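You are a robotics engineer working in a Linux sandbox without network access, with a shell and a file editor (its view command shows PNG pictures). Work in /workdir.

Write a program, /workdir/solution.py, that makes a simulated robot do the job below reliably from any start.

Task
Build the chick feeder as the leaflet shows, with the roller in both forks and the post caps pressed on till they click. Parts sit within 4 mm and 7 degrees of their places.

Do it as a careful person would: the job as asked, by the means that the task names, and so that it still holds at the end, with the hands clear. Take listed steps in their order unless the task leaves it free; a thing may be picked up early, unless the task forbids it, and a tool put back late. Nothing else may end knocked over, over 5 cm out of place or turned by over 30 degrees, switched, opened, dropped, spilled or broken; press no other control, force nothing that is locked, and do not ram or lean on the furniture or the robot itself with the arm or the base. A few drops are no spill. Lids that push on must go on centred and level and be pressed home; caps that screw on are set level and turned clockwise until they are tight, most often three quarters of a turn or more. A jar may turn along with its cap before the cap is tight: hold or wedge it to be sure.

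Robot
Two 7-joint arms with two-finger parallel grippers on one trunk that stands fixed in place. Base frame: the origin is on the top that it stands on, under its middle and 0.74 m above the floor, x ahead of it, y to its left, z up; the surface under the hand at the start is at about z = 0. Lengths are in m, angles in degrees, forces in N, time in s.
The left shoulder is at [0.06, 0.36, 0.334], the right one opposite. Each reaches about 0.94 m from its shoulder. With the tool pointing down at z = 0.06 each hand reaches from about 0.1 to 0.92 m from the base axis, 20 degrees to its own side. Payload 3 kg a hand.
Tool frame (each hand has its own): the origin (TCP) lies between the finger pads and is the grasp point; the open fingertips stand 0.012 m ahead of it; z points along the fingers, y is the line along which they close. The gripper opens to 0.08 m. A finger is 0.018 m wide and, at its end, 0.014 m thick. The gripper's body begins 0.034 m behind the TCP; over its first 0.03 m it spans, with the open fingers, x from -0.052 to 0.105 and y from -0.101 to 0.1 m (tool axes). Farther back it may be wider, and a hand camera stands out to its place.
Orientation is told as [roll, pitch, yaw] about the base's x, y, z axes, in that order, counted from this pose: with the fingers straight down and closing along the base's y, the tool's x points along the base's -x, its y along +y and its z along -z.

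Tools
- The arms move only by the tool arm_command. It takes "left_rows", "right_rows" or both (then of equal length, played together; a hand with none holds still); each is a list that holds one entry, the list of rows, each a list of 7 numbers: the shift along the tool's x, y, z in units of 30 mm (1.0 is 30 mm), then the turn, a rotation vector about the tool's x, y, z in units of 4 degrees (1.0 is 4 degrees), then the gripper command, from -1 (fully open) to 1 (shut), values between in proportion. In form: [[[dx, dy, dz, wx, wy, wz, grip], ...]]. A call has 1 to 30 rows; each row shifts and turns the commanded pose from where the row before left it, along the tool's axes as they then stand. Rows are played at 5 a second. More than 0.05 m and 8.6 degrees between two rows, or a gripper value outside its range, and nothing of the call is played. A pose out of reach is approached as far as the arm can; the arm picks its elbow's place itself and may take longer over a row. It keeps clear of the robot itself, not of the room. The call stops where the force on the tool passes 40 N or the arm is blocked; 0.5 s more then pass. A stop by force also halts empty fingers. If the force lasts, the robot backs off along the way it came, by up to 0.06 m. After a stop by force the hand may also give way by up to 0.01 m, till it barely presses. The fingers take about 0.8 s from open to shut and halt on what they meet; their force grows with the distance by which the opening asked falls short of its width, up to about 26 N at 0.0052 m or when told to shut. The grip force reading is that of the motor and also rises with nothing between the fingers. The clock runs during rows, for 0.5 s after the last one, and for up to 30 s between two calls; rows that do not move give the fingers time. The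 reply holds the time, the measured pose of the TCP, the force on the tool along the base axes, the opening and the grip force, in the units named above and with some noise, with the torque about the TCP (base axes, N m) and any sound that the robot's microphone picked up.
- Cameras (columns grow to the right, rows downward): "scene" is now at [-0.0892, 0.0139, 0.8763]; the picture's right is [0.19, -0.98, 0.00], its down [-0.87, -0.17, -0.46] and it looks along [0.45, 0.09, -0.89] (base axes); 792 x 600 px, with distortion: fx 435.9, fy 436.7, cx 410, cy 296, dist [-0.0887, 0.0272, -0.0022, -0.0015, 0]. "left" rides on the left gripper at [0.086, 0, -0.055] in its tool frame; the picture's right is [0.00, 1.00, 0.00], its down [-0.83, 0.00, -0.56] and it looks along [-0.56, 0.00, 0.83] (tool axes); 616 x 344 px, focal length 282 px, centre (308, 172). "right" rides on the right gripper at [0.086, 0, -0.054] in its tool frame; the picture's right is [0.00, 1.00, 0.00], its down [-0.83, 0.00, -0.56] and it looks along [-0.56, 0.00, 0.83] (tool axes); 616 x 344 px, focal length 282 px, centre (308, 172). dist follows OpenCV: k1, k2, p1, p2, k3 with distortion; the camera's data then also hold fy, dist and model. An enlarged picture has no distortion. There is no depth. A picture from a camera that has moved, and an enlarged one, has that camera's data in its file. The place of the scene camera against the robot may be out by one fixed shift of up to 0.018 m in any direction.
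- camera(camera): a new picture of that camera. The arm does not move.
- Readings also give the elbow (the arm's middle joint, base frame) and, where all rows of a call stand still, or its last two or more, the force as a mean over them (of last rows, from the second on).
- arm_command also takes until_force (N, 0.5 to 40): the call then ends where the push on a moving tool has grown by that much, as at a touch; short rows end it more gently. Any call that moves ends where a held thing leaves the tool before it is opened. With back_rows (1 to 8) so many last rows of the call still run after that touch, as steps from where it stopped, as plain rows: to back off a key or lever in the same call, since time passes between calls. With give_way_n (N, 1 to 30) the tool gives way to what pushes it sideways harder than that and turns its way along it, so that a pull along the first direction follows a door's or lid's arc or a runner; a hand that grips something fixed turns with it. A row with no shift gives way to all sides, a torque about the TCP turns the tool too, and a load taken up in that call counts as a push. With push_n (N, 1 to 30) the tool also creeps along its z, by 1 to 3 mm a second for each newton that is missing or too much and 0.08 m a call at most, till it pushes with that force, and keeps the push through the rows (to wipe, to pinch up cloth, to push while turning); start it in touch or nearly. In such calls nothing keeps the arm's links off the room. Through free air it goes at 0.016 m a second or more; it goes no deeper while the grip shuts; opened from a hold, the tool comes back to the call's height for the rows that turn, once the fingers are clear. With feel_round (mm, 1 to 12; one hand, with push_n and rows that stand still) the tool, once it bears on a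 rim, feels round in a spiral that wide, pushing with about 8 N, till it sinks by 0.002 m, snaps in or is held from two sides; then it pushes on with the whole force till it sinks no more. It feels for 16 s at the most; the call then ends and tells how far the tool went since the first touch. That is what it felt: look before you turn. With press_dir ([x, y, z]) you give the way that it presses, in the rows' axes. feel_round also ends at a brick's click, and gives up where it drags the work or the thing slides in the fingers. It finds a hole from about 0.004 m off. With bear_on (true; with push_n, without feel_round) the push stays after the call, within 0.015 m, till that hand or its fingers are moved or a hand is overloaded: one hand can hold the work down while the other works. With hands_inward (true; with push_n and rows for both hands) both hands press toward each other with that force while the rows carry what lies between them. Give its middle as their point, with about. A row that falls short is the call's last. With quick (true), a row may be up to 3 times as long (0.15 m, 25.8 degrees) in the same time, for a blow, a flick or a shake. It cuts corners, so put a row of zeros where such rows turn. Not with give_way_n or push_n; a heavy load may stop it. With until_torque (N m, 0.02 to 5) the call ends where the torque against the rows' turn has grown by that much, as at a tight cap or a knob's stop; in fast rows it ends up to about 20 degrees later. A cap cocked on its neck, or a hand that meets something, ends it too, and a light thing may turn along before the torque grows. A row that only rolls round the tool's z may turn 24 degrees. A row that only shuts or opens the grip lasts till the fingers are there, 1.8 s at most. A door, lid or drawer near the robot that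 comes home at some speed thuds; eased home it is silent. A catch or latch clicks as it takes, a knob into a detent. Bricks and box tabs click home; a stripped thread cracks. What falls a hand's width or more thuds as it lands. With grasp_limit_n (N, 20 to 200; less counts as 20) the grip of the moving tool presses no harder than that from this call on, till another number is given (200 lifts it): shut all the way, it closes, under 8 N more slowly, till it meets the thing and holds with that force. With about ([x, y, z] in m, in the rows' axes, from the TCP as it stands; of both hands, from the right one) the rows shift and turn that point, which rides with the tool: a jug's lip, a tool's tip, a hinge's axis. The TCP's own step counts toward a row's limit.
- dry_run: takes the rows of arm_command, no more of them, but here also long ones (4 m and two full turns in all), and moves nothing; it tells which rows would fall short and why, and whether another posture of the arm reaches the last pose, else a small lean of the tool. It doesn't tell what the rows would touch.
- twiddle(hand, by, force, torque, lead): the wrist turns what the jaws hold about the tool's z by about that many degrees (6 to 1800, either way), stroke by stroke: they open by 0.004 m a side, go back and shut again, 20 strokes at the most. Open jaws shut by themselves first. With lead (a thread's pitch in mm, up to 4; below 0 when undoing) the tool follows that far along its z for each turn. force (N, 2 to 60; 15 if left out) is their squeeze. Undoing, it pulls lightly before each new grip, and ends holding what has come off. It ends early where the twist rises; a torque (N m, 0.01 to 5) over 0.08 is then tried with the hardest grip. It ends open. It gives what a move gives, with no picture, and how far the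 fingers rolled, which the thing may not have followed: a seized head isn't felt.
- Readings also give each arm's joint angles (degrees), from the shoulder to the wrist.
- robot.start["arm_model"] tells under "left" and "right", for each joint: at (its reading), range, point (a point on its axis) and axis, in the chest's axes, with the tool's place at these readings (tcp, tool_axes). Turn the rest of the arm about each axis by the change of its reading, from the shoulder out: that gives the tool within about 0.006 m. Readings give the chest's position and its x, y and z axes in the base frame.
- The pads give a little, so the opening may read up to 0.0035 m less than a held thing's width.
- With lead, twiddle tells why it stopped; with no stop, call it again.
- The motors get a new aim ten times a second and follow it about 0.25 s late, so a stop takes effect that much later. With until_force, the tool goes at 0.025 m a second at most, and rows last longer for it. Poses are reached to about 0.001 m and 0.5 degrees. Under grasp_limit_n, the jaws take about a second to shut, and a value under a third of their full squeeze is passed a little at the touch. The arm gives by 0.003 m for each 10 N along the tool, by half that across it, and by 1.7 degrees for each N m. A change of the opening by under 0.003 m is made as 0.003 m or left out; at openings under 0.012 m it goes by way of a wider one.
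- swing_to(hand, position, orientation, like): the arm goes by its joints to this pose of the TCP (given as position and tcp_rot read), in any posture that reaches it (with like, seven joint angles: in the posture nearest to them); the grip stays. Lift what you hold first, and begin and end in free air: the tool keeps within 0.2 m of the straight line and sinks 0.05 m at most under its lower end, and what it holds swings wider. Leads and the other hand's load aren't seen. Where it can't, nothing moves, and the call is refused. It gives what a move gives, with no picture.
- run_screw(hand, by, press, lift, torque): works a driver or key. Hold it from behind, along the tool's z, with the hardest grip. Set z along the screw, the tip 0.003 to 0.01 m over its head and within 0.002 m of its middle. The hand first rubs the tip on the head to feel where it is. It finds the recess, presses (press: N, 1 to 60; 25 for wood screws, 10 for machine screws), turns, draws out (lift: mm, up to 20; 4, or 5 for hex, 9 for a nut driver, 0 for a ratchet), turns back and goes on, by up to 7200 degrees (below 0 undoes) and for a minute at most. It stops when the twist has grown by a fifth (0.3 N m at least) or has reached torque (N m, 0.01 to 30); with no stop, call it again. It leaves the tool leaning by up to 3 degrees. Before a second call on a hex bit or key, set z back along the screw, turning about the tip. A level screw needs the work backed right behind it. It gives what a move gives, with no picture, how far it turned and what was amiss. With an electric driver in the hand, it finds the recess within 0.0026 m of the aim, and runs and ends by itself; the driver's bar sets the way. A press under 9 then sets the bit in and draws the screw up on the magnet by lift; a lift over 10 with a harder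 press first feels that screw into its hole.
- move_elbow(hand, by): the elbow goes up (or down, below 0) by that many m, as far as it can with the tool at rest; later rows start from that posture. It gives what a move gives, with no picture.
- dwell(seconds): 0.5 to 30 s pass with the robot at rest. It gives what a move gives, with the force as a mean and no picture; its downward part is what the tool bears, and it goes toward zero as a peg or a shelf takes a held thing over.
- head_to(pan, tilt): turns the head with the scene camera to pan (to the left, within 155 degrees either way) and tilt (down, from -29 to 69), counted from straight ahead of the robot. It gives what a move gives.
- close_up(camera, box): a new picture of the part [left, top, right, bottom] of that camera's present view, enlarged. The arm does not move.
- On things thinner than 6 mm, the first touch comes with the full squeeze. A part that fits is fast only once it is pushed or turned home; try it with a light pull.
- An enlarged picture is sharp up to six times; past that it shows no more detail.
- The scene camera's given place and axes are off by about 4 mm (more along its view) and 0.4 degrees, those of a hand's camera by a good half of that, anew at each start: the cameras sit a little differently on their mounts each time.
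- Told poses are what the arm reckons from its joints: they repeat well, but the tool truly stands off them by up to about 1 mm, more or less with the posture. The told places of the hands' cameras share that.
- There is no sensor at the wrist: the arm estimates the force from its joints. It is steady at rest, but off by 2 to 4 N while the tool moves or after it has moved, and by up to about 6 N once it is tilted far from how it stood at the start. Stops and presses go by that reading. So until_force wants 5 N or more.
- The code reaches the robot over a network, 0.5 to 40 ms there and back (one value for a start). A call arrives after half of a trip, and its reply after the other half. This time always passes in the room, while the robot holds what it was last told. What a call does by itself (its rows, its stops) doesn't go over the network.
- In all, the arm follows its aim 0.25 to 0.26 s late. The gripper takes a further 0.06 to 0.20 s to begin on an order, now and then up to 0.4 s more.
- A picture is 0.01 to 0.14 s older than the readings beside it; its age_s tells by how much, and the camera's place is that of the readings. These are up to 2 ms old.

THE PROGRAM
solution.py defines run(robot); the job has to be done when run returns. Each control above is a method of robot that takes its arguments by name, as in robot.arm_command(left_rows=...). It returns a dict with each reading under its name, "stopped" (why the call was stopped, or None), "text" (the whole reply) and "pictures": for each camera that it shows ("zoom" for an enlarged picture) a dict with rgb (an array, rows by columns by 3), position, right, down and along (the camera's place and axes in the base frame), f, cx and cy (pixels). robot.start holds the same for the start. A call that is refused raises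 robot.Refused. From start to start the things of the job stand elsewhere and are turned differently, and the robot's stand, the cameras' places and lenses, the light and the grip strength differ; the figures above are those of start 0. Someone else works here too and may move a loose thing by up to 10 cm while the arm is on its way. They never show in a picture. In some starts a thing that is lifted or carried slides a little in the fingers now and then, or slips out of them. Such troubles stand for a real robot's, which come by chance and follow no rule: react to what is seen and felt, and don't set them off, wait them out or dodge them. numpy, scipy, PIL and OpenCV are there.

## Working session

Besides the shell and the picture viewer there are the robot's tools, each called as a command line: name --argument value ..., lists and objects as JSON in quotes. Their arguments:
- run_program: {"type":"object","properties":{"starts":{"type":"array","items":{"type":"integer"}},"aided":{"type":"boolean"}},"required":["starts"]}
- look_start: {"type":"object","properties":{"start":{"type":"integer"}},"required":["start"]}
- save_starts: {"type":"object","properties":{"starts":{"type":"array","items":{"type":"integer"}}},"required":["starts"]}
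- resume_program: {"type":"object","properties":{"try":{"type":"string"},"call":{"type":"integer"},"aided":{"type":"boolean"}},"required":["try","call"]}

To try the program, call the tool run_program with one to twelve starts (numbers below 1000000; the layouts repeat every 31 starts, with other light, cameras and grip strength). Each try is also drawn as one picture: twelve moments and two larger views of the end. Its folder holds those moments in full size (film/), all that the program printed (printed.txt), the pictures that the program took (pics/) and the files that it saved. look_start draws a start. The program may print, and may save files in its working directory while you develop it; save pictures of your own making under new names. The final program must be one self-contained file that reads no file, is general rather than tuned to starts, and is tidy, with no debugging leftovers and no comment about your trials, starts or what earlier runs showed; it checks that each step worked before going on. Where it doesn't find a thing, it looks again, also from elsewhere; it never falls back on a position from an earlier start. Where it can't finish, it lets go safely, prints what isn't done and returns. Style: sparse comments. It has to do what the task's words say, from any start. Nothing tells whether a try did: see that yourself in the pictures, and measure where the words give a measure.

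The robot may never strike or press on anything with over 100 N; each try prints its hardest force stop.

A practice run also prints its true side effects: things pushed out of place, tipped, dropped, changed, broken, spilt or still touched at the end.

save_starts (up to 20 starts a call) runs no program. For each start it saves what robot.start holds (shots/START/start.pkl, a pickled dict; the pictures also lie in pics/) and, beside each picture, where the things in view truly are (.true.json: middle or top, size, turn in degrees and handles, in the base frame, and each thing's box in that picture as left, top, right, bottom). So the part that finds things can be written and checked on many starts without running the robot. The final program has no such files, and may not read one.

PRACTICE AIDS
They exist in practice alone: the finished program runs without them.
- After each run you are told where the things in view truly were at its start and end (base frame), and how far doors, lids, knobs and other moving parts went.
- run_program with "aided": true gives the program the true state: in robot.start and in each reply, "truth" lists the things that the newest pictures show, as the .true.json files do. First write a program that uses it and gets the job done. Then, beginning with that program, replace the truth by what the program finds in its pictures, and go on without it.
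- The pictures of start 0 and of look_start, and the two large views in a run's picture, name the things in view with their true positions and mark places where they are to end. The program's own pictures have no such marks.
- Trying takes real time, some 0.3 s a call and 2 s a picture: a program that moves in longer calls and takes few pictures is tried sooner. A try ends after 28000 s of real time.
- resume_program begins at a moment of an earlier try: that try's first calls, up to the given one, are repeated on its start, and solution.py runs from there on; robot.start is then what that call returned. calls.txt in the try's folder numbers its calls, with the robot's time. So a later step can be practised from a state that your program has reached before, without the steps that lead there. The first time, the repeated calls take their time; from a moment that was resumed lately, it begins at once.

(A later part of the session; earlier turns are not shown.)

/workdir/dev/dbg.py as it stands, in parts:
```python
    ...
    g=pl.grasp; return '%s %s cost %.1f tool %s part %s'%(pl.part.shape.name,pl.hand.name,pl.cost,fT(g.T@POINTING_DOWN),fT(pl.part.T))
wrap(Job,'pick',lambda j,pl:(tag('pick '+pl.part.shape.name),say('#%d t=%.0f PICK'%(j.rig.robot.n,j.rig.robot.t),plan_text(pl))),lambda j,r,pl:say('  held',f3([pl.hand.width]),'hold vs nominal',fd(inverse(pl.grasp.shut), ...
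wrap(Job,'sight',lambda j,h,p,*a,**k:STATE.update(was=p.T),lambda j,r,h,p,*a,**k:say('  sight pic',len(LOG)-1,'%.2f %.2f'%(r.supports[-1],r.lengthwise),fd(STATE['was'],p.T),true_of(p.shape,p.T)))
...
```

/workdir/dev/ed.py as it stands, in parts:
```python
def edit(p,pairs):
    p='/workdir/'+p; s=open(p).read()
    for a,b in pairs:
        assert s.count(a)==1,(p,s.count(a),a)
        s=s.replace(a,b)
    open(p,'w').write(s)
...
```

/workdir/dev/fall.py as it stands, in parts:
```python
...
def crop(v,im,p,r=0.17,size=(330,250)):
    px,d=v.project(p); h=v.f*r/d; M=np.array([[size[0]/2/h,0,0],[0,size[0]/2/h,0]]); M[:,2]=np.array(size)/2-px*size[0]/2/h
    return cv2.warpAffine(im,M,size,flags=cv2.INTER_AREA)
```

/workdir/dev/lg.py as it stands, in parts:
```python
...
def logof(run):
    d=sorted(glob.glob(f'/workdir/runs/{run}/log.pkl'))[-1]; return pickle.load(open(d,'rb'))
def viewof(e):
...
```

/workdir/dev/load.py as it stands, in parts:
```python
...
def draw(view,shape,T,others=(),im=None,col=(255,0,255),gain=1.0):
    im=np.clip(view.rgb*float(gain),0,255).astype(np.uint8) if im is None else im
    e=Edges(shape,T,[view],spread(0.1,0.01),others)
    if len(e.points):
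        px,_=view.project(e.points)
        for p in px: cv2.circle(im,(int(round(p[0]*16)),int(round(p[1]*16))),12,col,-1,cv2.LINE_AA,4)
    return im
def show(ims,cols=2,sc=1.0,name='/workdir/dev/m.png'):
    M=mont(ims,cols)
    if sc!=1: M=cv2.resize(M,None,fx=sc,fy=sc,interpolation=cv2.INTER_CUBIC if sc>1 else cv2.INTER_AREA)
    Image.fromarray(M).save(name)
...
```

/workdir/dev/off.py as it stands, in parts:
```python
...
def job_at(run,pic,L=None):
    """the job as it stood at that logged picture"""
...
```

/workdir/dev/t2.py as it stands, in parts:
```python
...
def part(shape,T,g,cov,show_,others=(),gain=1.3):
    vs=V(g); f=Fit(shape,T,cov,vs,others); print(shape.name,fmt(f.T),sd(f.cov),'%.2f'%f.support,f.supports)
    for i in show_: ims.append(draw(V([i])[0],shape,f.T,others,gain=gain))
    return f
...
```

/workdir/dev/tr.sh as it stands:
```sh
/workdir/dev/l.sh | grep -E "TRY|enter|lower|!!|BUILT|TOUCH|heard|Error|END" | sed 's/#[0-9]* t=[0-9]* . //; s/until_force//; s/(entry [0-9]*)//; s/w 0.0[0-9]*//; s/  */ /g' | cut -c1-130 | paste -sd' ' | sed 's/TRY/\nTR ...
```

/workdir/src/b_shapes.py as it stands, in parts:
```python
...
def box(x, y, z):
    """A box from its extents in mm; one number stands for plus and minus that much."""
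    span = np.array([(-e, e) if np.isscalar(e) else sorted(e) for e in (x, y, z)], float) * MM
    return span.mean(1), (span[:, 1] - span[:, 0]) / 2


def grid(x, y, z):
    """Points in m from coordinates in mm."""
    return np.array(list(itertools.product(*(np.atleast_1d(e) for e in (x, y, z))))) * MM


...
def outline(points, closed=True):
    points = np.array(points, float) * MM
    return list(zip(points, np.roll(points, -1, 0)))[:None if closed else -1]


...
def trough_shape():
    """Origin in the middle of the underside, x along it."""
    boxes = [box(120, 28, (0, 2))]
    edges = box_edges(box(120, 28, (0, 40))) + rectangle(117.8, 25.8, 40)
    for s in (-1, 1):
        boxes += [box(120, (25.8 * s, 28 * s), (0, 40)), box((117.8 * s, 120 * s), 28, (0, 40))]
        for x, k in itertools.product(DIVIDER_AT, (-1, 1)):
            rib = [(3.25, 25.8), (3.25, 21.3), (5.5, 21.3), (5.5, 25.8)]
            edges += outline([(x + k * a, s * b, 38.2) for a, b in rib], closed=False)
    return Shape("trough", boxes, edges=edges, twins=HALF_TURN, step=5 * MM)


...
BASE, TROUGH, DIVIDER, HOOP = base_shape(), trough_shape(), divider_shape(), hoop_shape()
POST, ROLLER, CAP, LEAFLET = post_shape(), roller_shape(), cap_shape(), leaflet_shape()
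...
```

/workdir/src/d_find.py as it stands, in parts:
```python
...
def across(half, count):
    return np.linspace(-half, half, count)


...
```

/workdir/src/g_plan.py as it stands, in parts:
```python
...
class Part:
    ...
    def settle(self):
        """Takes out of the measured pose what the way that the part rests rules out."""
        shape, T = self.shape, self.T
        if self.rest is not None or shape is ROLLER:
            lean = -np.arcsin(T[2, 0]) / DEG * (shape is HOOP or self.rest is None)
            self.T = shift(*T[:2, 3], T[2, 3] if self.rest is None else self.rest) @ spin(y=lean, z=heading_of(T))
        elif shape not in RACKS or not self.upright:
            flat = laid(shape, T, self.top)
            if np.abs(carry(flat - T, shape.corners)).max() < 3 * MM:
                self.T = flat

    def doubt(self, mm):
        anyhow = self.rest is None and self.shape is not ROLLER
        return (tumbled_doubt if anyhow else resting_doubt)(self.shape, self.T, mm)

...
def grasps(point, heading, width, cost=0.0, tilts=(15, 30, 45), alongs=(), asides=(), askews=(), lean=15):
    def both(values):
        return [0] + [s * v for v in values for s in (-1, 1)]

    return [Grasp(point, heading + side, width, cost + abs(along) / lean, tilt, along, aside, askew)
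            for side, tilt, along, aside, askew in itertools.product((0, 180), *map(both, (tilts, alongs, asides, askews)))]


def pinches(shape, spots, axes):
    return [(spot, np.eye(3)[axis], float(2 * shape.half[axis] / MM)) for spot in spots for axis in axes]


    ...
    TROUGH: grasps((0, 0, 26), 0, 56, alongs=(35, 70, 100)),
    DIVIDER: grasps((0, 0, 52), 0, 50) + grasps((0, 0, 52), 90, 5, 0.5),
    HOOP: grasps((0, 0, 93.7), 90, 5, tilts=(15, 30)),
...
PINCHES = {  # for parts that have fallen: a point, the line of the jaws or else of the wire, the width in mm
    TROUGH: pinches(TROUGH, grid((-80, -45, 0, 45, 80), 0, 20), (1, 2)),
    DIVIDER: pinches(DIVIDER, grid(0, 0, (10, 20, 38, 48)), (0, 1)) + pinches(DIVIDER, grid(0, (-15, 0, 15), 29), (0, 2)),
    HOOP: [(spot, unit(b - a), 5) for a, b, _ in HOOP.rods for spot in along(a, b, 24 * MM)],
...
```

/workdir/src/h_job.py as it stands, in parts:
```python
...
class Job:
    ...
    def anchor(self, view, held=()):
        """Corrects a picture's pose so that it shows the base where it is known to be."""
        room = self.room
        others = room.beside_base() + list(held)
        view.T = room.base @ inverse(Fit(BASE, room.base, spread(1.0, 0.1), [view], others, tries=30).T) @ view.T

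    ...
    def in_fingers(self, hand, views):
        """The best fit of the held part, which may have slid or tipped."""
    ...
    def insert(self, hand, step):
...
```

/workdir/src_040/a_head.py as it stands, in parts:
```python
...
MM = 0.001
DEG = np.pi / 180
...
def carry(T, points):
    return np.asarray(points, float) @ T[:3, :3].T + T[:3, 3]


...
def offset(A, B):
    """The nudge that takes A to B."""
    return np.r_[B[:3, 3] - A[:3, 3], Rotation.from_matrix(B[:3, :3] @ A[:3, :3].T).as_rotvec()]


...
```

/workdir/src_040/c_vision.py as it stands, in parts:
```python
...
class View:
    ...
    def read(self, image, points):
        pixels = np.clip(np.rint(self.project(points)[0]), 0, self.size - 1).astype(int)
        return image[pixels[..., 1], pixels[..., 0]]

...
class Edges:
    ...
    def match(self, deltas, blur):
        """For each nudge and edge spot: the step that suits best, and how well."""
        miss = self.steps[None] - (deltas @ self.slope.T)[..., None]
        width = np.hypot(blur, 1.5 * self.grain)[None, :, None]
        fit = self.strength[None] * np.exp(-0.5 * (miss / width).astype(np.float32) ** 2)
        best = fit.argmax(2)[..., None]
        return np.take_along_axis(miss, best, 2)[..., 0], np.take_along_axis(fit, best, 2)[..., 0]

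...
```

```bash
cd /workdir; for d in runs/041*/; do echo "== $d"; grep -E "DROP|relay|rescue|handed|BUILT|!!|fetched|Error|missing \['" $d/log.txt | grep -v "test drop\|Refusal" | sed 's/^ *//; s/ *\[[^]]*\]\[[^]]*\]//g; s/cpu.*//; s/REVIEWED.*missing/missing/; s/err\[.*//; s/!! //; s/Trouble //; s/hold vs nominal//' | cut -c1-60 | uniq -c | sed 's/^ *1 //; s/^ *//' | tr '\n' '|' | cut -c1-1300; echo; done
```

```text
== runs/041_start112/
Moved the trough has been moved|DROP trough 0.73|BUILT trough 0.86 |DROP divider 0.34|relay 7.3 |handed over [49.4] |the divider does not go in|Blocked the divider cannot be brought to its place|BUILT divider 0.49 |DROP hoop 0.73|relay 1.7 |handed over [3.8] |BUILT hoop 0.81 |DROP post 0.70|BUILT post 0.84 |relay None |DROP cap 0.77|relay None |Moved the cap lies otherwise than it seemed|relay None |Moved the cap lies otherwise than it seemed|relay None |Moved the cap lies otherwise than it seemed|GAVE UP|

== runs/041_start113/
DROP trough 0.38|BUILT trough 0.82 |DROP divider 0.53|missing ['divider']|BUILT divider 0.41 |DROP hoop 0.67|relay 1.9 |Moved the hoop has been moved|relay 3.4 |Moved the hoop has been moved|2 Blocked the hoop cannot be brought to its place|GAVE UP|4 Blocked the hoop cannot be brought to its place|

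== runs/041_start114/
DROP trough 0.69|relay 5.4 |the trough was not gripped well|BUILT trough 0.72 |DROP divider 0.35|relay None |BUILT divider 0.74 |DROP hoop 0.48|BUILT hoop 0.70 |DROP post 0.27|relay 5.1 |handed over [25.7] |the post cannot be made out in the fingers|Blocked the post cannot be brought to its place|the post cannot be made out in the fingers|BUILT post 0.60 |DROP cap 0.53|relay None |BUILT cap 0.86 |

== runs/041_start115/
DROP trough 0.43|relay 5.0 |the trough was not gripped well|BUILT trough 0.84 |DROP divider 0.77|BUILT divider 0.75 |DROP hoop 0.13|relay 9.6 |Moved the hoop lies otherwise than it seemed|4 Blocked the hoop cannot be brought to its place|GAVE UP|4 Blocked the hoop cannot be brought to its place|

== runs/041_start116/
DROP trough 0.26|BUILT trough 0.82 |DROP divider 0.16|relay 8.4 |Moved the divider lies otherwise than it seemed|relay None |BUILT divider 0.58 |DROP hoop 0.61|relay 3.9 |handed over [4.0] |BUILT hoop 0.70 |DROP post 0.55|relay 11.4 |handed over [25.8] |BUILT post 0.67 |DROP cap 0.20|2 Moved the cap lies otherwise than it seemed|Blocked there is no clear way for the right arm|GAVE UP|

== runs/041_start117/
DROP trough 0.12|BUILT trough 0.83 |DROP divider 0.44|the divider does not go in|relay None |BUILT divider 0.46 |DROP hoop 0.15|relay 6.7 |handed over [3.5] |BUILT hoop 0.76 |DROP post 0.12|relay 2.2 |handed over [25.5] |the post cannot be made out in the fingers|Blocked the post cannot be brought to its place|the post cannot be made out in the fingers|BUILT post 0.59 |DROP cap 0.45|3 Moved the cap lies otherwise than it seemed|GAVE UP|
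```

```bash
cd /workdir; grep -A16 "DROP cap" runs/041_start117/log.txt | cut -c1-200; grep -B2 -A3 "stopped" runs/041_start117/log.txt | grep -B2 -A3 "passed its limit" | cut -c1-250
```

```text
  DROP cap 0.45 [254.6 -75.5 154.2][-0.7 1.0 172.2]
  #617 t=910 arm_c l {} [253.6 -75.7 169.0] F [-1.2, -1.1, -0.8] w 0.0389  ['heard: thud', 'stops so far: 1, the hardest at 40 N']
  #619 t=913 arm_c l {} [253.6 -75.6 169.0] F [-1.0, -1.2, -0.8] w 0.0  ['stops so far: 1, the hardest at 40 N']
  !! Dropped test drop
  #620 t=916 swing l {} [449.9 360.2 600.1] F [-0.6, 0.2, -1.1] w 0.0  ['stops so far: 1, the hardest at 40 N']
  RETRIEVE cap pic 243 [138.6 -48.9 -0.2][0.0 -0.0 164.6] None
  #628 t=921 swing l {} [171.6 -75.1 243.9] F [0.9, -1.3, -1.3] w 0.0  ['stops so far: 1, the hardest at 40 N']
  tumbled 2 0.92 [268.7 -94.1 7.7][-18.8 16.2 116.0] err[-1.9 -0.3 6.9] tilt 0
  #630 t=928 swing l {} [318.1 -156.9 230.1] F [-1.3, 0.0, -1.2] w 0.0  ['stops so far: 1, the hardest at 40 N']
  tumbled 3 0.89 [269.5 -95.0 3.5][-7.5 18.8 117.0] err[0.1 -0.0 3.0] tilt 0
  #632 t=933 swing l {} [281.6 -12.2 226.4] F [-0.8, -2.0, -0.9] w 0.0  ['stops so far: 1, the hardest at 40 N']
  tumbled 4 0.89 [266.4 -96.4 5.1][14.4 19.7 117.4] err[0.1 0.2 4.3] tilt 0
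  fallen cap pic 245 views 4 0.64 [0.42 0.69 0.71 0.74] [267.4 -92.8 0.4][-0.0 -0.4 -62.5] err[0.3 0.3 0.4] tilt 0 cpu 1.3
  RETRIEVE divider pic 246 [347.4 -133.1 13.6][-31.5 -81.1 -2.1] None
  #634 t=938 swing l {} [241.0 -116.6 244.4] F [0.0, 1.0, -1.1] w 0.0  ['stops so far: 1, the hardest at 40 N', 'posture off 20: [94.3, 0.2, -25.1, 132.3, 0.1, 47.7, 69.0] vs [114.   0. -45. 132.   0.
  tumbled 2 0.95 [347.3 -132.6 15.8][-57.9 -82.0 25.8] err[-1.2 -0.1 0.9] tilt 99
  #636 t=948 swing l {} [373.8 -180.2 232.0] F [-1.4, -0.9, -0.7] w 0.0  ['stops so far: 1, the hardest at 40 N']
  #188 t=277 arm_c r {'until_force': 6} [385.5 66.5 116.5] F [-0.6, -3.0, -0.7] w 0.0493 stopped in row 7 (right hand): the force on the tool changed by as much as was asked; the commanded  
  lower ->35.1 (entry 37) True
  #189 t=290 arm_c r {'push_n': 10, 'feel_round': 4} [385.4 64.9 83.8] F [-3.4, -3.2, 1.3] w 0.0493 stopped in row 5 (right hand): the force on the tool passed its limit at 40 N (the readings are from ['the right tool went since the first touch: [0.0
  enter 2 True -34.6
  #190 t=291 arm_c r {'until_force': 10} [385.3 64.9 83.8] F [-4.0, -3.5, 2.5] w 0.0493 stopped in row 5 (right hand): the force on the tool changed by as much as was asked; the commanded  ['stops so far: 1, the hardest at 40 N']
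  lower ->2.4 (entry 37) True
```

```bash
cd /workdir; for r in 117 116 112; do grep -E "PICK cap|sight|otherwise" runs/041_start$r/log.txt | grep -B2 "cap lies otherwise" | cut -c1-200 | head -6; done
```

```text
#639 t=952 PICK cap left cost 4.3 tool [0.0 -12.0 15.0][0.0 -0.0 0.0] part [267.3 -92.7 0.0][-0.0 0.0 -62.5]
  sight pic 249 0.91 0.88 [0.93 -1.43 -2.43][-0.18 -0.70 -0.02] err[1.2 -1.1 -2.4] tilt 0
  !! Moved the cap lies otherwise than it seemed
#666 t=999 PICK cap left cost 5.0 tool [0.0 12.0 15.0][0.0 -0.0 180.0] part [267.4 -92.9 0.0][0.0 0.0 117.8]
  sight pic 263 0.83 0.70 [0.08 0.12 -2.01][7.12 2.84 -0.24] err[1.0 -0.9 -2.1] tilt 0
  !! Moved the cap lies otherwise than it seemed
#409 t=600 PICK cap left cost 2.8 tool [0.0 0.0 16.9][0.0 -15.0 -90.0] part [122.0 -194.4 0.0][-0.0 0.0 13.1]
  sight pic 151 0.90 0.87 [0.39 -1.74 -2.68][0.72 -0.24 0.58] err[0.3 -1.3 -2.7] tilt 0
  !! Moved the cap lies otherwise than it seemed
#441 t=660 PICK cap left cost 4.8 tool [0.0 0.0 16.9][0.0 -15.0 180.0] part [121.9 -194.5 0.0][-0.0 0.0 13.2]
  sight pic 165 0.86 0.81 [-1.17 -0.75 -2.55][-1.46 -0.67 0.85] err[-1.4 -0.0 -2.6] tilt 0
  !! Moved the cap lies otherwise than it seemed
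#554 t=802 PICK cap right cost 6.9 tool [0.0 0.0 16.9][0.0 -15.0 160.0] part [311.0 -446.1 0.0][0.0 0.0 -106.9]
  sight pic 218 0.83 0.83 [1.50 1.98 -2.93][0.97 0.58 0.85] err[1.6 0.8 -2.9] tilt 0
  !! Moved the cap lies otherwise than it seemed
#579 t=852 PICK cap right cost 8.2 tool [0.0 0.0 16.9][0.0 15.0 -90.0] part [311.0 -445.8 0.0][0.0 0.0 -106.6]
  sight pic 229 0.82 0.80 [-0.94 0.29 -2.34][-0.96 -0.81 0.41] err[-1.0 -0.4 -2.3] tilt 0
  !! Moved the cap lies otherwise than it seemed
```

```bash
cd /workdir; python3 - <<'E'
import sys; sys.path.insert(0,'/workdir/dev')
from ed import *
edit('src/g_plan.py',[('''        shape, T = self.shape, self.T
        if self.rest is not None or shape is ROLLER:
''','''        shape, T = self.shape, self.T
        self.level = self.rest is not None or shape is ROLLER
        if self.level:
'''),
('''                self.T = flat

    def doubt(self, mm):
        anyhow = self.rest is None and self.shape is not ROLLER
        return (tumbled_doubt if anyhow else resting_doubt)(self.shape, self.T, mm)''','''                self.T, self.level = flat, True

    def doubt(self, mm):
        return (resting_doubt if self.level else tumbled_doubt)(self.shape, self.T, mm)''')])
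E
for r in 114 115; do sed -n '/DROP trough/,/BUILT trough/p' runs/041_start$r/log.txt | grep -E "fallen|PICK|sight|!!|OVER|held|arm_c" | cut -c1-200 | head -16; done
```

```text
  !! Dropped test drop
  fallen trough pic 27 views 4 0.73 [0.72 0.72 0.72 0.76] [258.0 122.4 27.7][90.0 -0.1 87.9] err[-0.0 -0.3 -0.2] tilt 90 cpu 2.2
#61 t=94 PICK trough right cost 5.4 tool [-80.0 3.0 20.0][-90.0 0.0 0.0] part [258.0 122.4 28.0][90.0 0.0 87.9]
  sight pic 28 0.92 0.86 [0.33 0.76 -1.23][0.07 -0.04 0.05] err[0.3 0.5 -1.2] tilt 90
  sight pic 29 0.88 0.82 [-0.01 -0.03 0.58][0.07 -0.02 0.00] err[0.3 0.4 -0.6] tilt 90
  #67 t=114 arm_c r {'until_force': 7} [275.2 42.5 29.8] F [-2.3, -0.5, 0.1] w 0.0576  
  sight pic 30 0.83 0.81 [0.02 0.14 -0.25][0.05 -0.04 0.02] err[0.3 0.6 -0.9] tilt 90
  !! Trouble the trough was not gripped well
  fallen trough pic 40 views 4 0.61 [0.64 0.58 0.60 0.63] [285.8 119.7 7.0][11.0 1.0 -95.5] err[-0.1 -0.3 -0.4] tilt 11 cpu 2.6
#86 t=138 PICK trough left cost 7.8 tool [100.0 0.0 26.0][0.0 -0.0 0.0] part [285.8 119.7 7.0][11.0 1.0 -95.5]
  sight pic 41 0.78 0.73 [-0.18 -0.03 -0.54][0.18 0.03 0.04] err[-0.2 -0.4 -0.9] tilt 11
  sight pic 42 0.77 0.71 [0.31 -0.26 0.10][-0.38 -0.46 -0.05] err[-0.1 -0.5 -0.9] tilt 11
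  #95 t=156 arm_c l {'until_force': 7} [271.1 20.0 30.9] F [-0.2, -0.4, 1.1] w 0.074  
  sight pic 43 0.72 0.68 [0.15 0.02 0.04][-0.04 -0.23 -0.02] err[-0.0 -0.5 -0.8] tilt 11
  held [55.9] hold vs nominal [-0.01 0.01 0.03][-0.12 0.13 -0.02]
  #103 t=167 arm_c l {'until_force': 8} [385.4 -10.4 68.8] F [-0.4, 0.0, -1.7] w 0.0559  
  !! Dropped test drop
  fallen trough pic 27 views 4 0.74 [0.67 0.71 0.83 0.81] [263.7 175.1 28.1][89.9 -0.0 -81.5] err[-0.1 0.1 0.1] tilt 90 cpu 2.3
#61 t=95 PICK trough right cost 5.0 tool [80.0 3.0 20.0][90.0 0.0 180.0] part [263.7 175.1 28.0][90.0 0.0 -81.5]
  sight pic 28 0.95 0.89 [-0.01 0.36 -1.12][0.02 -0.31 0.02] err[-0.1 0.5 -1.2] tilt 90
  sight pic 29 0.92 0.88 [-0.07 -0.03 0.25][0.02 0.12 -0.02] err[-0.1 0.5 -0.9] tilt 90
  #70 t=120 arm_c r {'until_force': 7} [255.9 94.4 30.2] F [-1.8, 1.3, 2.0] w 0.0577  
  sight pic 30 0.87 0.86 [-0.02 -0.20 0.58][0.06 0.10 -0.00] err[-0.2 0.3 -0.3] tilt 90
  !! Trouble the trough was not gripped well
  fallen trough pic 40 views 4 0.63 [0.59 0.53 0.71 0.69] [240.3 167.5 -0.1][-0.4 0.1 78.4] err[0.1 -0.5 -0.1] tilt 0 cpu 2.3
#93 t=152 PICK trough right cost 2.9 tool [0.0 0.0 26.0][0.0 -0.0 180.0] part [240.1 167.5 0.0][0.0 0.0 78.4]
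  sight pic 41 0.76 0.65 [0.09 -0.19 -0.56][-0.24 -0.20 0.04] err[0.2 -0.6 -0.6] tilt 0
  sight pic 42 0.78 0.70 [-0.34 -0.01 -0.19][0.05 0.26 0.02] err[-0.1 -0.6 -0.8] tilt 0
  #102 t=164 arm_c r {'until_force': 7} [239.9 167.0 25.8] F [0.8, -0.4, 1.1] w 0.0739  
  sight pic 43 0.79 0.71 [0.00 -0.05 -0.04][-0.02 -0.07 0.01] err[-0.1 -0.7 -0.8] tilt 0
  held [56.0] hold vs nominal [0.06 -0.02 -0.31][0.05 -0.01 0.24]
  #111 t=178 arm_c r {'until_force': 8} [384.6 189.9 65.4] F [1.1, 0.9, 1.2] w 0.056  
```

```bash
cd /workdir; python3 - <<'E'
import sys; sys.path.insert(0,'/workdir/dev')
from ed import *
edit('src/g_plan.py',[('''    TROUGH: pinches(TROUGH, grid((-80, -45, 0, 45, 80), 0, 20), (1, 2)),
''','''    TROUGH: pinches(TROUGH, grid(across(80, 5), 0, 20), (1,)) + pinches(TROUGH, grid(across(80, 5), (-21, 21), 20), (2,)),
''')])
E
sed -n '/DROP divider/,/BUILT divider/p' runs/041_start112/log.txt | grep -E "fallen|PICK|sight|!!|OVER|held|handed|measure|lower|enter" | cut -c1-220 | head -24;  sed -n '/DROP divider/,/BUILT divider/p' runs/041_start117/log.txt | grep -E "fallen|PICK|sight|!!|OVER|held|handed|measure|lower|enter" | cut -c1-220 | head -24
```

```text
  !! Dropped test drop
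  fallen divider pic 60 views 4 0.68 [0.55 0.78 0.71 0.67] [234.6 -212.2 4.4][-156.6 -88.5 86.8] err[-0.4 0.0 0.7] tilt 90 cpu 1.1
#143 t=202 PICK divider left cost 7.3 tool [13.1 -0.0 10.0][0.0 -75.0 180.0] part [234.6 -212.2 2.5][-69.8 -90.0 0.0]
  sight pic 61 0.73 0.74 [0.63 -0.65 0.43][-0.41 -0.01 -0.06] err[0.3 -0.6 -0.3] tilt 90
  sight pic 62 0.81 0.79 [-0.51 1.26 1.96][-3.45 -1.18 -0.00] err[-0.2 0.6 -0.1] tilt 90
  sight pic 63 0.62 0.70 [0.43 -1.19 -2.04][3.02 0.98 -0.03] err[0.2 -0.6 -0.6] tilt 90
  held [48.9] hold vs nominal [0.54 -0.03 -1.10][0.22 -0.05 0.28]
#158 t=236 OVER divider right cost 0.1 tool [0.0 0.0 52.0][0.0 -0.0 0.0] part [235.2 -212.8 2.8][-173.3 -89.1 103.4]
  sight pic 64 0.67 0.63 [-0.06 -2.45 1.50][-1.10 0.06 0.38] err[-0.0 -1.3 1.1] tilt 45
  sight pic 65 0.74 0.69 [0.14 0.67 -0.08][0.36 -0.07 -0.19] err[0.1 -0.8 0.9] tilt 45
  sight pic 66 0.62 0.69 [-0.09 0.78 -0.02][0.25 -0.08 -0.03] err[-0.1 -0.1 0.8] tilt 45
  handed over [49.4] hold vs nominal [-0.27 -0.25 -0.29][0.28 -0.02 -0.01]
  measure pic 67 sup [0.63 0.00] [63 60 60] dhold [0.04 0.08 0.16][0.13 0.00 -0.05] vs seat [0.21 0.44 77.79][0.18 -0.17 -0.23] dbase [-0.22 0.01 -0.03] err[0.1 0.4 0.6] tilt 0
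  measure pic 69 sup [0.57 0.00] [57 57 57 58 53 58 50 25] dhold [0.07 -0.14 -0.02][0.04 0.03 -0.07] vs seat [0.15 -0.11 41.08][0.32 -0.15 -0.22] dbase [0.10 -0.05 0.04] err[1.2 0.6 1.0] tilt 0
  lower ->30.8 (entry 37) False
  enter 0 True -6.2
  lower ->0.6 (entry 37) True
  measure pic 71 sup [0.70 0.00] [42 58 70] dhold [0.06 -8.61 -1.00][-11.15 -0.05 0.09] vs seat [-0.02 -7.98 -0.19][-11.62 0.20 0.01] dbase [0.09 0.08 -0.13] err[1.2 -2.2 -1.1] tilt 1
  measure pic 73 sup [0.57 0.00] [51 52 57 55 50 58 35 57] dhold [-0.06 8.47 1.39][11.55 0.04 -0.07] vs seat [-0.26 0.13 43.84][-0.17 0.25 -0.11] dbase [-0.21 -0.33 0.06] err[0.6 -0.1 0.7] tilt 1
  measure pic 75 sup [0.56 0.00 0.77] [64 65 65] dhold [0.06 -0.91 1.07][-0.93 -0.00 -0.05] vs seat [-0.03 -1.02 42.01][-1.01 0.26 -0.11] dbase [0.10 -0.16 -0.03] err[1.0 -0.1 1.7] tilt 1
  lower ->31.8 (entry 37) False
  enter 1 True -5.2
  lower ->2.3 (entry 37) True
  measure pic 78 sup [0.66 0.00] [36 66 67] dhold [-0.15 -5.32 -2.18][-2.47 0.05 0.07] vs seat [0.11 -4.99 0.09][-2.48 0.30 -0.04] dbase [-0.11 0.08 -0.10] err[1.0 -4.2 -0.2] tilt 0
  !! Dropped test drop
  fallen divider pic 51 views 4 0.39 [0.52 0.55 0.24 0.12] [376.2 -54.7 51.6][143.9 59.2 -38.4] err[7.8 5.3 -27.4] tilt 0 cpu 0.9
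  fallen divider pic 52 views 5 0.37 [0.34 0.45 0.36 0.30 0.39] [371.9 -55.0 36.5][155.2 87.4 -24.9] err[1.0 6.1 -31.7] tilt 0 cpu 1.2
  fallen divider pic 53 views 6 0.45 [0.53 0.49 0.34 0.19 0.52 0.54] [322.5 -55.0 29.6][22.3 -76.9 156.7] err[8.8 5.7 -31.3] tilt 0 cpu 1.4
  fallen divider pic 54 views 7 0.58 [0.43 0.75 0.53 0.59 0.55 0.62 0.57] [342.0 -60.6 38.1][0.4 0.7 90.5] err[0.2 0.8 0.1] tilt 0 cpu 1.9
#132 t=200 PICK divider right cost 0.3 tool [0.0 0.0 52.0][0.0 -0.0 0.0] part [342.0 -60.6 38.1][0.4 0.7 90.5]
  sight pic 55 0.60 0.66 [0.64 1.13 -0.93][2.54 -0.54 -0.30] err[0.6 0.6 -0.9] tilt 0
  sight pic 56 0.54 0.56 [-0.20 0.30 -0.34][0.10 0.29 -0.23] err[0.5 0.8 -1.2] tilt 0
  sight pic 57 0.47 0.52 [-0.05 0.36 -0.53][0.07 0.09 0.12] err[0.5 1.2 -1.7] tilt 0
  held [49.3] hold vs nominal [-0.48 0.13 -0.64][-0.14 -0.21 0.14]
  measure pic 58 sup [0.62 0.00] [56 62 62 61 62 60 48 27] dhold [0.37 -1.64 3.52][-2.47 -0.18 0.03] vs seat [0.40 -0.81 80.31][-2.11 -0.04 -0.00] dbase [-0.10 -0.35 0.03] err[0.7 0.3 1.3] tilt 2
  measure pic 60 sup [0.69 0.00] [69 68 66] dhold [0.10 -0.26 -0.08][-0.09 -0.04 0.00] vs seat [-0.06 -0.05 41.36][-0.02 0.05 0.01] dbase [-0.07 -0.07 -0.17] err[0.3 -0.2 1.3] tilt 0
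  lower ->31.2 (entry 37) False
  enter 0 True -5.8
  lower ->1.7 (entry 37) True
  measure pic 62 sup [0.56 0.00] [39 50 50 56 54 48 42 44] dhold [-0.01 -4.26 2.63][0.84 -0.03 0.04] vs seat [0.14 -3.86 4.35][0.73 -0.09 0.00] dbase [0.21 0.23 0.04] err[0.6 -4.8 4.2] tilt 0
  measure pic 64 sup [0.63 0.00] [54 63 66] dhold [-0.01 3.60 -1.86][-0.24 0.02 0.07] vs seat [0.06 -0.30 41.43][0.60 0.04 0.05] dbase [-0.14 -0.15 -0.09] err[0.2 -1.2 2.3] tilt 0
  measure pic 66 sup [0.67 0.00 0.75] [70 71 71] dhold [0.07 0.55 -0.22][0.05 -0.02 0.02] vs seat [-0.09 0.92 40.77][0.03 0.01 0.22] dbase [-0.01 0.01 -0.03] err[0.1 -0.7 1.6] tilt 0
  lower ->30.9 (entry 37) False
  enter 1 True -6.1
  lower ->2.4 (entry 37) True
  measure pic 69 sup [0.57 0.00] [37 52 57 49 54 56 43 46] dhold [0.03 -5.42 0.54][-4.34 -0.02 0.01] vs seat [0.21 -5.29 2.78][-4.30 -0.10 0.13] dbase [-0.04 0.03 0.13] err[0.3 -3.7 2.7] tilt 0
  measure pic 71 sup [0.68 0.00] [35 68 69] dhold [0.01 5.28 -0.86][3.75 0.03 -0.02] vs seat [0.36 -0.06 42.44][-0.49 0.03 0.11] dbase [0.02 -0.19 -0.24] err[0.4 -0.6 1.1] tilt 0
  measure pic 73 sup [0.67 0.00 0.75] [70 70 70] dhold [-0.01 0.23 0.06][0.13 -0.01 0.01] vs seat [0.12 0.15 41.55][0.09 0.01 0.24] dbase [0.27 0.07 0.10] err[0.4 -0.5 1.4] tilt 0
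```

```bash
cd /workdir/dev; cat > t63.py <<'E'
from fall import *
ims=[]
for a in sys.argv[1:]:
    run,i=a.split(':'); i=int(i); L=logof(run); j=job_at(run,i,L); v=viewof(L[i]); h=next(h for h in j.rig.hands if h.part); sh=h.part.shape
    v2=viewof(L[i+1]); was=h.T@h.hold; FS=[]; _F=Fit
    f=j.in_fingers(h,[v]); print(a,'%.2f'%f.support,np.round(offset(was,f.T)/([MM]*3+[DEG]*3),1))
    for T,c in ((was,(0,255,255)),(f.T,(255,0,255))):
        ims.append(crop(v,draw(v,sh,T,col=c),carry(was,sh.middle),0.05 if sh is DIVIDER else .09,(290,290)))
show(ims,4,1)
E
python3 t63.py 041_start117:62 041_start112:71 2>/dev/null; sed -n '/^class Fit/,/^class Mounts/p' ../src/c_vision.py
```

```text
041_start117:62 0.56 [-0.  -4.3  2.6  0.8 -0.   0. ]
041_start112:71 0.70 [  0.1  -8.6  -1.  -11.1  -0.    0.1]
class Fit:
    """The pose of a shape that suits the pictures best, from a guess and its covariance.

    `support` is the share of its visible edges (`extent` in all) that the pictures confirm, `supports` the same
    for each picture, `lengthwise` for the edges that tell where it lies along its own x.
    """

    def __init__(self, shape, guess, cov, views, others=(), tries=120):
        self.T, self.cov, self.support, self.lengthwise, self.extent = guess, cov, 0.0, 0.0, 0.0
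        self.supports = np.zeros(len(views))
        information = np.linalg.inv(cov)
        noise = np.random.default_rng(0).standard_normal((tries, 6))
        noise[0] = 0
        for share, count in ((1.0, tries), (0.3, tries // 3), (0.05, 1)):
            edges = Edges(shape, self.T, views, cov * share ** 2, others)
            if len(edges.weight) < 4:
                return
            reach = np.sqrt(((edges.slope[:, :6] @ cov) * edges.slope[:, :6]).sum(1).mean()) * share
            starts = noise[:max(count, 1)] @ np.linalg.cholesky(cov).T * share
            mean = offset(self.T, guess)
            deltas, score, _ = edges.solve(starts, [0.5 * reach, 0.35 * reach, 0.25 * reach, 0.15 * reach], mean, information)
            deltas = deltas[np.argsort(-score)[:12]]
            deltas, score, known = edges.solve(deltas, [0.1 * reach, 0.05 * reach, 0, 0, 0], mean, information)
            best = score.argmax()
            self.T, self.cov = nudged(self.T, deltas[best, :6]), np.linalg.inv(known[best])[:6, :6]
        confirmed = edges.match(deltas[best][None], 0.25 * MM)[1][0] * edges.weight
        self.extent = edges.weight.sum()
        self.support = confirmed.sum() / self.extent
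        self.supports = np.bincount(edges.view, confirmed, len(views)) / (
            np.bincount(edges.view, edges.weight, len(views)) + 1e-9)
        telling = (edges.slope[:, :3] @ self.T[:3, 0]) ** 2
        self.lengthwise = (confirmed @ telling + 0.2) / (edges.weight @ telling + 0.4)


class Mounts:
```

View /workdir/dev/m.png

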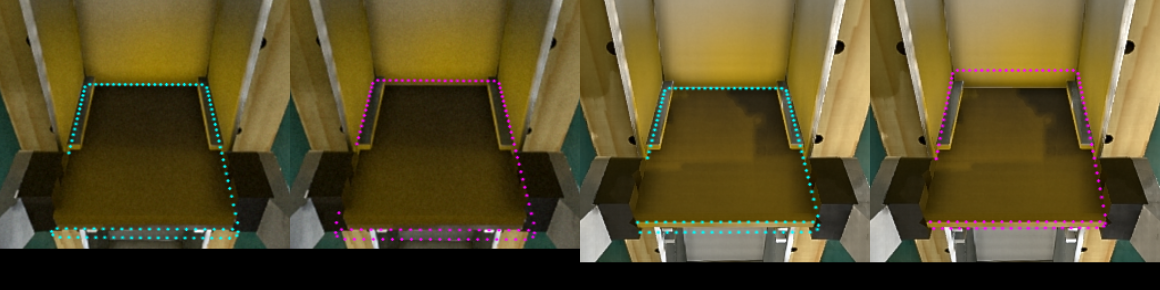

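```bash
cd /workdir/dev; cat > t64.py <<'E'
from fall import *
import warnings; warnings.simplefilter('ignore')
for run in sys.argv[1:]:
  for d in sorted(glob.glob(f'/workdir/runs/{run}*/log.txt')):
    r=d.split('/')[-2]; txt=open(d).read().split('\n'); L=None; out=[]
    for a,b in zip(txt,txt[1:]):
        m=re.match(r'  measure pic (\d+)',b)
        if m and re.match(r'  lower ->-?\d\.\d \(entry 37',a):
            i=int(m[1]); L=L or logof(r); j=job_at(r,i,L); h=next(h for h in j.rig.hands if h.part); was=h.T@h.hold
            vs=[viewof(L[i]),viewof(L[i+1])]; j.anchor(vs[1],[(DIVIDER,was)])
            f=j.in_fingers(h,vs); e=offset(was,f.T)/([MM]*3+[DEG]*3); out.append('w%.0f %.2f y%.1f z%.1f r%.1f'%(h.width*1000,f.support,e[1],e[2],e[3]))
    print(r[-3:],' | '.join(out))
E
export OMP_NUM_THREADS=1; python3 t64.py 038 041_start112 041_start117 > /tmp/a.txt 2>&1; cd ..; python3 - <<'E'
import sys; sys.path.insert(0,'/workdir/dev')
from ed import *
edit('src/b_shapes.py',[('''            edges += outline([(x + k * a, s * b, 38.2) for a, b in rib], closed=False)
''','''            edges += outline([(x + k * a, s * b, 38.2) for a, b in rib], closed=False)
            boxes.append(box((x + k * 3.25, x + k * 5.5), (s * 21.3, s * 25.8), (0, 38.2)))
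''')])
E
cd dev; python3 t64.py 038 041_start112 041_start117 > /tmp/b.txt 2>&1; cut -c1-150 /tmp/a.txt; echo; cut -c1-150 /tmp/b.txt
```

```text
100 w4 0.76 y-0.1 z-0.2 r-0.0 | w4 0.72 y0.2 z-0.0 r0.0
101 w4 0.81 y-0.0 z-0.0 r0.1 | w4 0.75 y0.1 z-0.1 r0.0
102 w4 0.71 y-0.0 z-0.0 r0.0 | w4 0.77 y0.1 z-0.0 r0.0
103 w4 0.76 y0.0 z-0.1 r0.0 | w4 0.70 y0.1 z-0.0 r-0.0
104 w4 0.77 y-0.0 z-0.1 r-0.0 | w4 0.76 y-0.0 z-0.0 r-0.0
105 w5 0.76 y0.0 z-0.0 r0.0 | w4 0.71 y0.1 z-0.2 r0.0
106 w5 0.60 y0.0 z-0.2 r0.0 | w5 0.54 y0.5 z-0.1 r0.1
107 w4 0.80 y-0.1 z-0.1 r0.0 | w4 0.78 y0.0 z-0.0 r-0.0
108 w4 0.85 y-0.0 z0.0 r0.0 | w4 0.53 y-0.0 z-0.0 r0.0 | w4 0.64 y0.0 z-0.0 r0.0
109 w4 0.78 y0.1 z-0.2 r0.1 | w4 0.69 y-0.1 z-0.0 r0.0
110 w5 0.74 y0.1 z-0.0 r0.0 | w5 0.76 y0.0 z-0.0 r0.0
111 w4 0.70 y-0.1 z-0.1 r-0.0 | w4 0.83 y-0.0 z-0.0 r0.0
112 w49 0.70 y-8.6 z-1.0 r-11.1 | w49 0.66 y-5.3 z-2.2 r-2.5 | w49 0.69 y-7.7 z-1.4 r-10.8 | w49 0.69 y-7.7 z-1.6 r-10.9 | w49 0.69 y-8.0 z-1.7 r-11.6
117 w49 0.56 y-4.3 z2.6 r0.8 | w49 0.57 y-5.4 z0.5 r-4.3 | w49 0.51 y-4.5 z1.5 r-1.3 | w49 0.53 y-5.2 z1.7 r-1.5 | w49 0.55 y-4.5 z-0.5 r-0.5 | w49 0.

100 w4 0.76 y-0.1 z-0.2 r-0.0 | w4 0.72 y0.2 z-0.0 r0.0
101 w4 0.81 y-0.0 z-0.0 r0.1 | w4 0.75 y0.1 z-0.1 r0.0
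102 w4 0.71 y-0.0 z-0.0 r0.0 | w4 0.77 y0.1 z-0.0 r0.0
103 w4 0.76 y0.0 z-0.1 r0.0 | w4 0.70 y0.1 z-0.0 r-0.0
104 w4 0.77 y-0.0 z-0.1 r-0.0 | w4 0.76 y-0.0 z-0.0 r-0.0
105 w5 0.76 y0.0 z-0.0 r0.0 | w4 0.71 y0.1 z-0.2 r0.0
106 w5 0.60 y0.0 z-0.2 r0.0 | w5 0.54 y0.5 z-0.1 r0.1
107 w4 0.80 y-0.1 z-0.1 r0.0 | w4 0.78 y0.0 z-0.0 r-0.0
108 w4 0.85 y-0.0 z0.0 r0.0 | w4 0.53 y-0.0 z-0.0 r0.0 | w4 0.64 y0.0 z-0.0 r0.0
109 w4 0.78 y0.1 z-0.2 r0.1 | w4 0.69 y-0.1 z-0.0 r0.0
110 w5 0.74 y0.1 z-0.0 r0.0 | w5 0.76 y0.0 z-0.0 r0.0
111 w4 0.70 y-0.1 z-0.1 r-0.0 | w4 0.83 y-0.0 z-0.0 r0.0
112 w49 0.70 y-8.5 z-1.0 r-11.1 | w49 0.73 y-7.7 z-2.6 r-10.7 | w49 0.75 y-7.5 z-1.5 r-10.7 | w49 0.74 y-7.5 z-1.6 r-10.7 | w49 0.75 y-7.6 z-1.8 r-11.
117 w49 0.56 y1.0 z0.1 r0.6 | w49 0.58 y-7.4 z-2.5 r-11.5 | w49 0.49 y-8.8 z-2.1 r-12.1 | w49 0.56 y-15.4 z0.1 r-25.2 | w49 0.49 y0.1 z-0.2 r-0.1 | w4
```

```bash
cd /workdir; python3 - <<'E'
import sys; sys.path.insert(0,'/workdir/dev')
from ed import *
edit('src/b_shapes.py',[('''            boxes.append(box((x + k * 3.25, x + k * 5.5), (s * 21.3, s * 25.8), (0, 38.2)))
''','')])
edit('src/g_plan.py',[('''    DIVIDER: grasps((0, 0, 52), 0, 50) + grasps((0, 0, 52), 90, 5, 0.5),''','''    DIVIDER: grasps((0, 0, 52), 90, 5),''')])
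E
grep -h "PICK divider" runs/03[2348]_*/log.txt | awk '{print $10}' | sort | uniq -c; for r in 114 117; do sed -n '/DROP post/,/BUILT post/p' runs/041_start$r/log.txt | grep -E "fallen post|PICK|sight|!!|OVER|held|handed|measure|lower|enter" | cut -c1-200 | head -24; done
```

```text
     93 0.0
  !! Dropped test drop
  fallen post pic 116 views 4 0.53 [0.59 0.30 0.70 0.57] [241.7 484.5 12.7][1.4 76.6 -0.7] err[0.2 -0.1 0.5] tilt 103 cpu 1.6
#286 t=410 PICK post left cost 5.1 tool [-1.9 -0.0 72.4][180.0 -88.4 -180.0] part [241.7 484.5 12.7][1.4 76.6 -0.7]
  sight pic 120 0.53 0.63 [-0.39 0.04 -1.50][-0.45 -0.20 -0.14] err[-0.3 -0.1 -0.8] tilt 103
  sight pic 121 0.57 0.61 [0.77 -0.05 0.56][0.27 0.35 0.10] err[0.6 -0.1 -0.6] tilt 103
  sight pic 122 0.64 0.61 [0.17 0.19 -0.47][0.40 -0.20 0.06] err[0.7 0.1 -0.9] tilt 103
  held [25.7] hold vs nominal [-0.80 0.28 -1.97][0.00 0.26 0.22]
#301 t=439 OVER post right cost 0.1 tool [0.0 0.0 133.0][0.0 -0.0 0.0] part [242.3 484.7 11.3][2.3 76.6 0.3]
  !! Refusal the left arm cannot swing there: it found no way there; nothing moved
  !! Refusal the left arm cannot swing there: it found no way there; nothing moved
  sight pic 123 0.46 0.43 [-0.10 2.57 -0.68][-0.55 -0.14 0.17] err[-0.0 1.5 -1.1] tilt 121
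  sight pic 124 0.41 0.38 [-0.04 -0.54 0.38][-0.09 -0.31 0.14] err[0.9 1.0 -0.7] tilt 121
  sight pic 125 0.33 0.35 [0.14 0.01 -0.46][-0.08 0.30 -0.20] err[0.0 1.1 -1.0] tilt 121
  handed over [25.7] hold vs nominal [-0.26 0.05 -0.08][-0.02 -0.11 0.17]
  measure pic 126 sup [0.37 0.73] [42 42 42 42 42 43 22 14] dhold [-0.08 -1.25 -0.24][-0.44 0.05 0.25] vs seat [-0.07 -1.04 68.92][-0.32 -0.00 0.07] dbase [0.14 0.19 0.02] err[0.1 -0.4 -0.8] tilt 179
  measure pic 128 sup [0.38 0.52] [39 41 41 41 40 33 22 15] dhold [0.08 0.00 0.24][-0.06 -0.05 -0.07] vs seat [0.07 0.46 28.64][0.13 -0.06 -0.03] dbase [0.06 -0.13 0.03] err[0.3 0.4 -1.0] tilt 180
  lower ->17.8 (entry 24) False
  enter 0 True -6.2
  lower ->-0.8 (entry 24) False
  !! Trouble the post cannot be made out in the fingers
  !! Blocked the post cannot be brought to its place
#356 t=515 PICK post right cost 0.4 tool [0.0 0.0 133.0][0.0 -0.0 0.0] part [230.0 120.0 0.0][-0.1 -0.2 20.2]
  sight pic 142 0.44 0.55 [-0.19 -0.41 -0.16][0.21 -0.13 0.58] err[-0.6 0.3 -0.7] tilt 180
  sight pic 143 0.42 0.49 [0.26 -0.13 0.19][-0.03 -0.04 0.03] err[-0.4 0.2 -0.5] tilt 180
  !! Dropped test drop
  fallen post pic 178 views 4 0.57 [0.45 0.56 0.70 0.54] [537.8 353.3 13.5][142.7 89.8 -99.3] err[-0.1 0.4 0.3] tilt 90 cpu 1.9
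#448 t=675 PICK post left cost 2.2 tool [-3.0 -0.0 10.0][-180.0 90.0 0.0] part [537.8 353.3 13.0][-117.9 90.0 0.0]
  sight pic 182 0.94 0.77 [-0.32 -0.14 -0.60][0.06 0.28 0.07] err[-0.5 0.2 -0.4] tilt 90
  sight pic 183 0.91 0.83 [-0.31 0.53 1.28][-0.40 -0.24 0.05] err[-0.9 0.7 0.3] tilt 90
  sight pic 184 0.87 0.85 [0.23 0.04 -0.09][0.38 -0.71 -0.04] err[-0.6 0.7 0.2] tilt 90
  held [25.5] hold vs nominal [0.64 -0.00 -2.30][0.09 0.22 -0.01]
#463 t=701 OVER post right cost 0.1 tool [0.0 0.0 133.0][0.0 -0.0 0.0] part [537.4 353.7 13.6][-114.8 89.3 3.2]
  sight pic 185 0.49 0.57 [0.14 -0.14 -1.74][-0.58 -0.82 0.01] err[-0.0 1.1 -1.0] tilt 121
  sight pic 186 0.43 0.49 [-0.27 -0.55 0.69][-0.04 -0.03 -0.00] err[-0.3 -0.4 -0.3] tilt 121
  sight pic 187 0.35 0.42 [0.07 0.22 -0.32][0.08 0.11 -0.03] err[-0.2 -0.3 -0.7] tilt 121
  handed over [25.5] hold vs nominal [0.14 0.04 0.02][-0.02 -0.14 0.11]
  measure pic 188 sup [0.38 0.71] [43 42 42 42 42 41 22 14] dhold [-0.32 -0.34 0.00][-0.12 0.19 0.23] vs seat [0.25 0.73 69.38][0.04 0.13 0.10] dbase [-0.14 -0.81 0.03] err[-0.4 -0.4 0.1] tilt 180
  measure pic 190 sup [0.36 0.59] [38 39 39 38 38 38 21 17] dhold [0.24 0.35 0.03][0.17 -0.08 -0.05] vs seat [-0.52 0.48 27.71][0.21 0.06 0.02] dbase [0.43 -0.39 -0.01] err[0.2 -0.3 -0.6] tilt 180
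  lower ->17.5 (entry 24) False
  enter 0 True -6.5
  lower ->-0.6 (entry 24) False
  !! Trouble the post cannot be made out in the fingers
  !! Blocked the post cannot be brought to its place
#513 t=779 PICK post right cost 0.2 tool [0.0 0.0 133.0][0.0 -0.0 180.0] part [550.0 -279.6 0.0][0.0 0.0 -140.4]
  sight pic 204 0.42 0.49 [0.73 0.20 -0.19][0.24 -0.26 -0.01] err[-0.6 -0.7 -0.7] tilt 180
  sight pic 205 0.38 0.45 [0.13 -0.04 0.12][-0.03 -0.05 0.93] err[-0.6 -0.7 -0.6] tilt 180
  sight pic 206 0.35 0.47 [0.02 0.06 -0.06][0.04 0.04 -0.40] err[-0.5 -0.7 -0.6] tilt 180
  held [25.5] hold vs nominal [-0.36 -0.24 -0.06][0.10 -0.18 -0.09]
```

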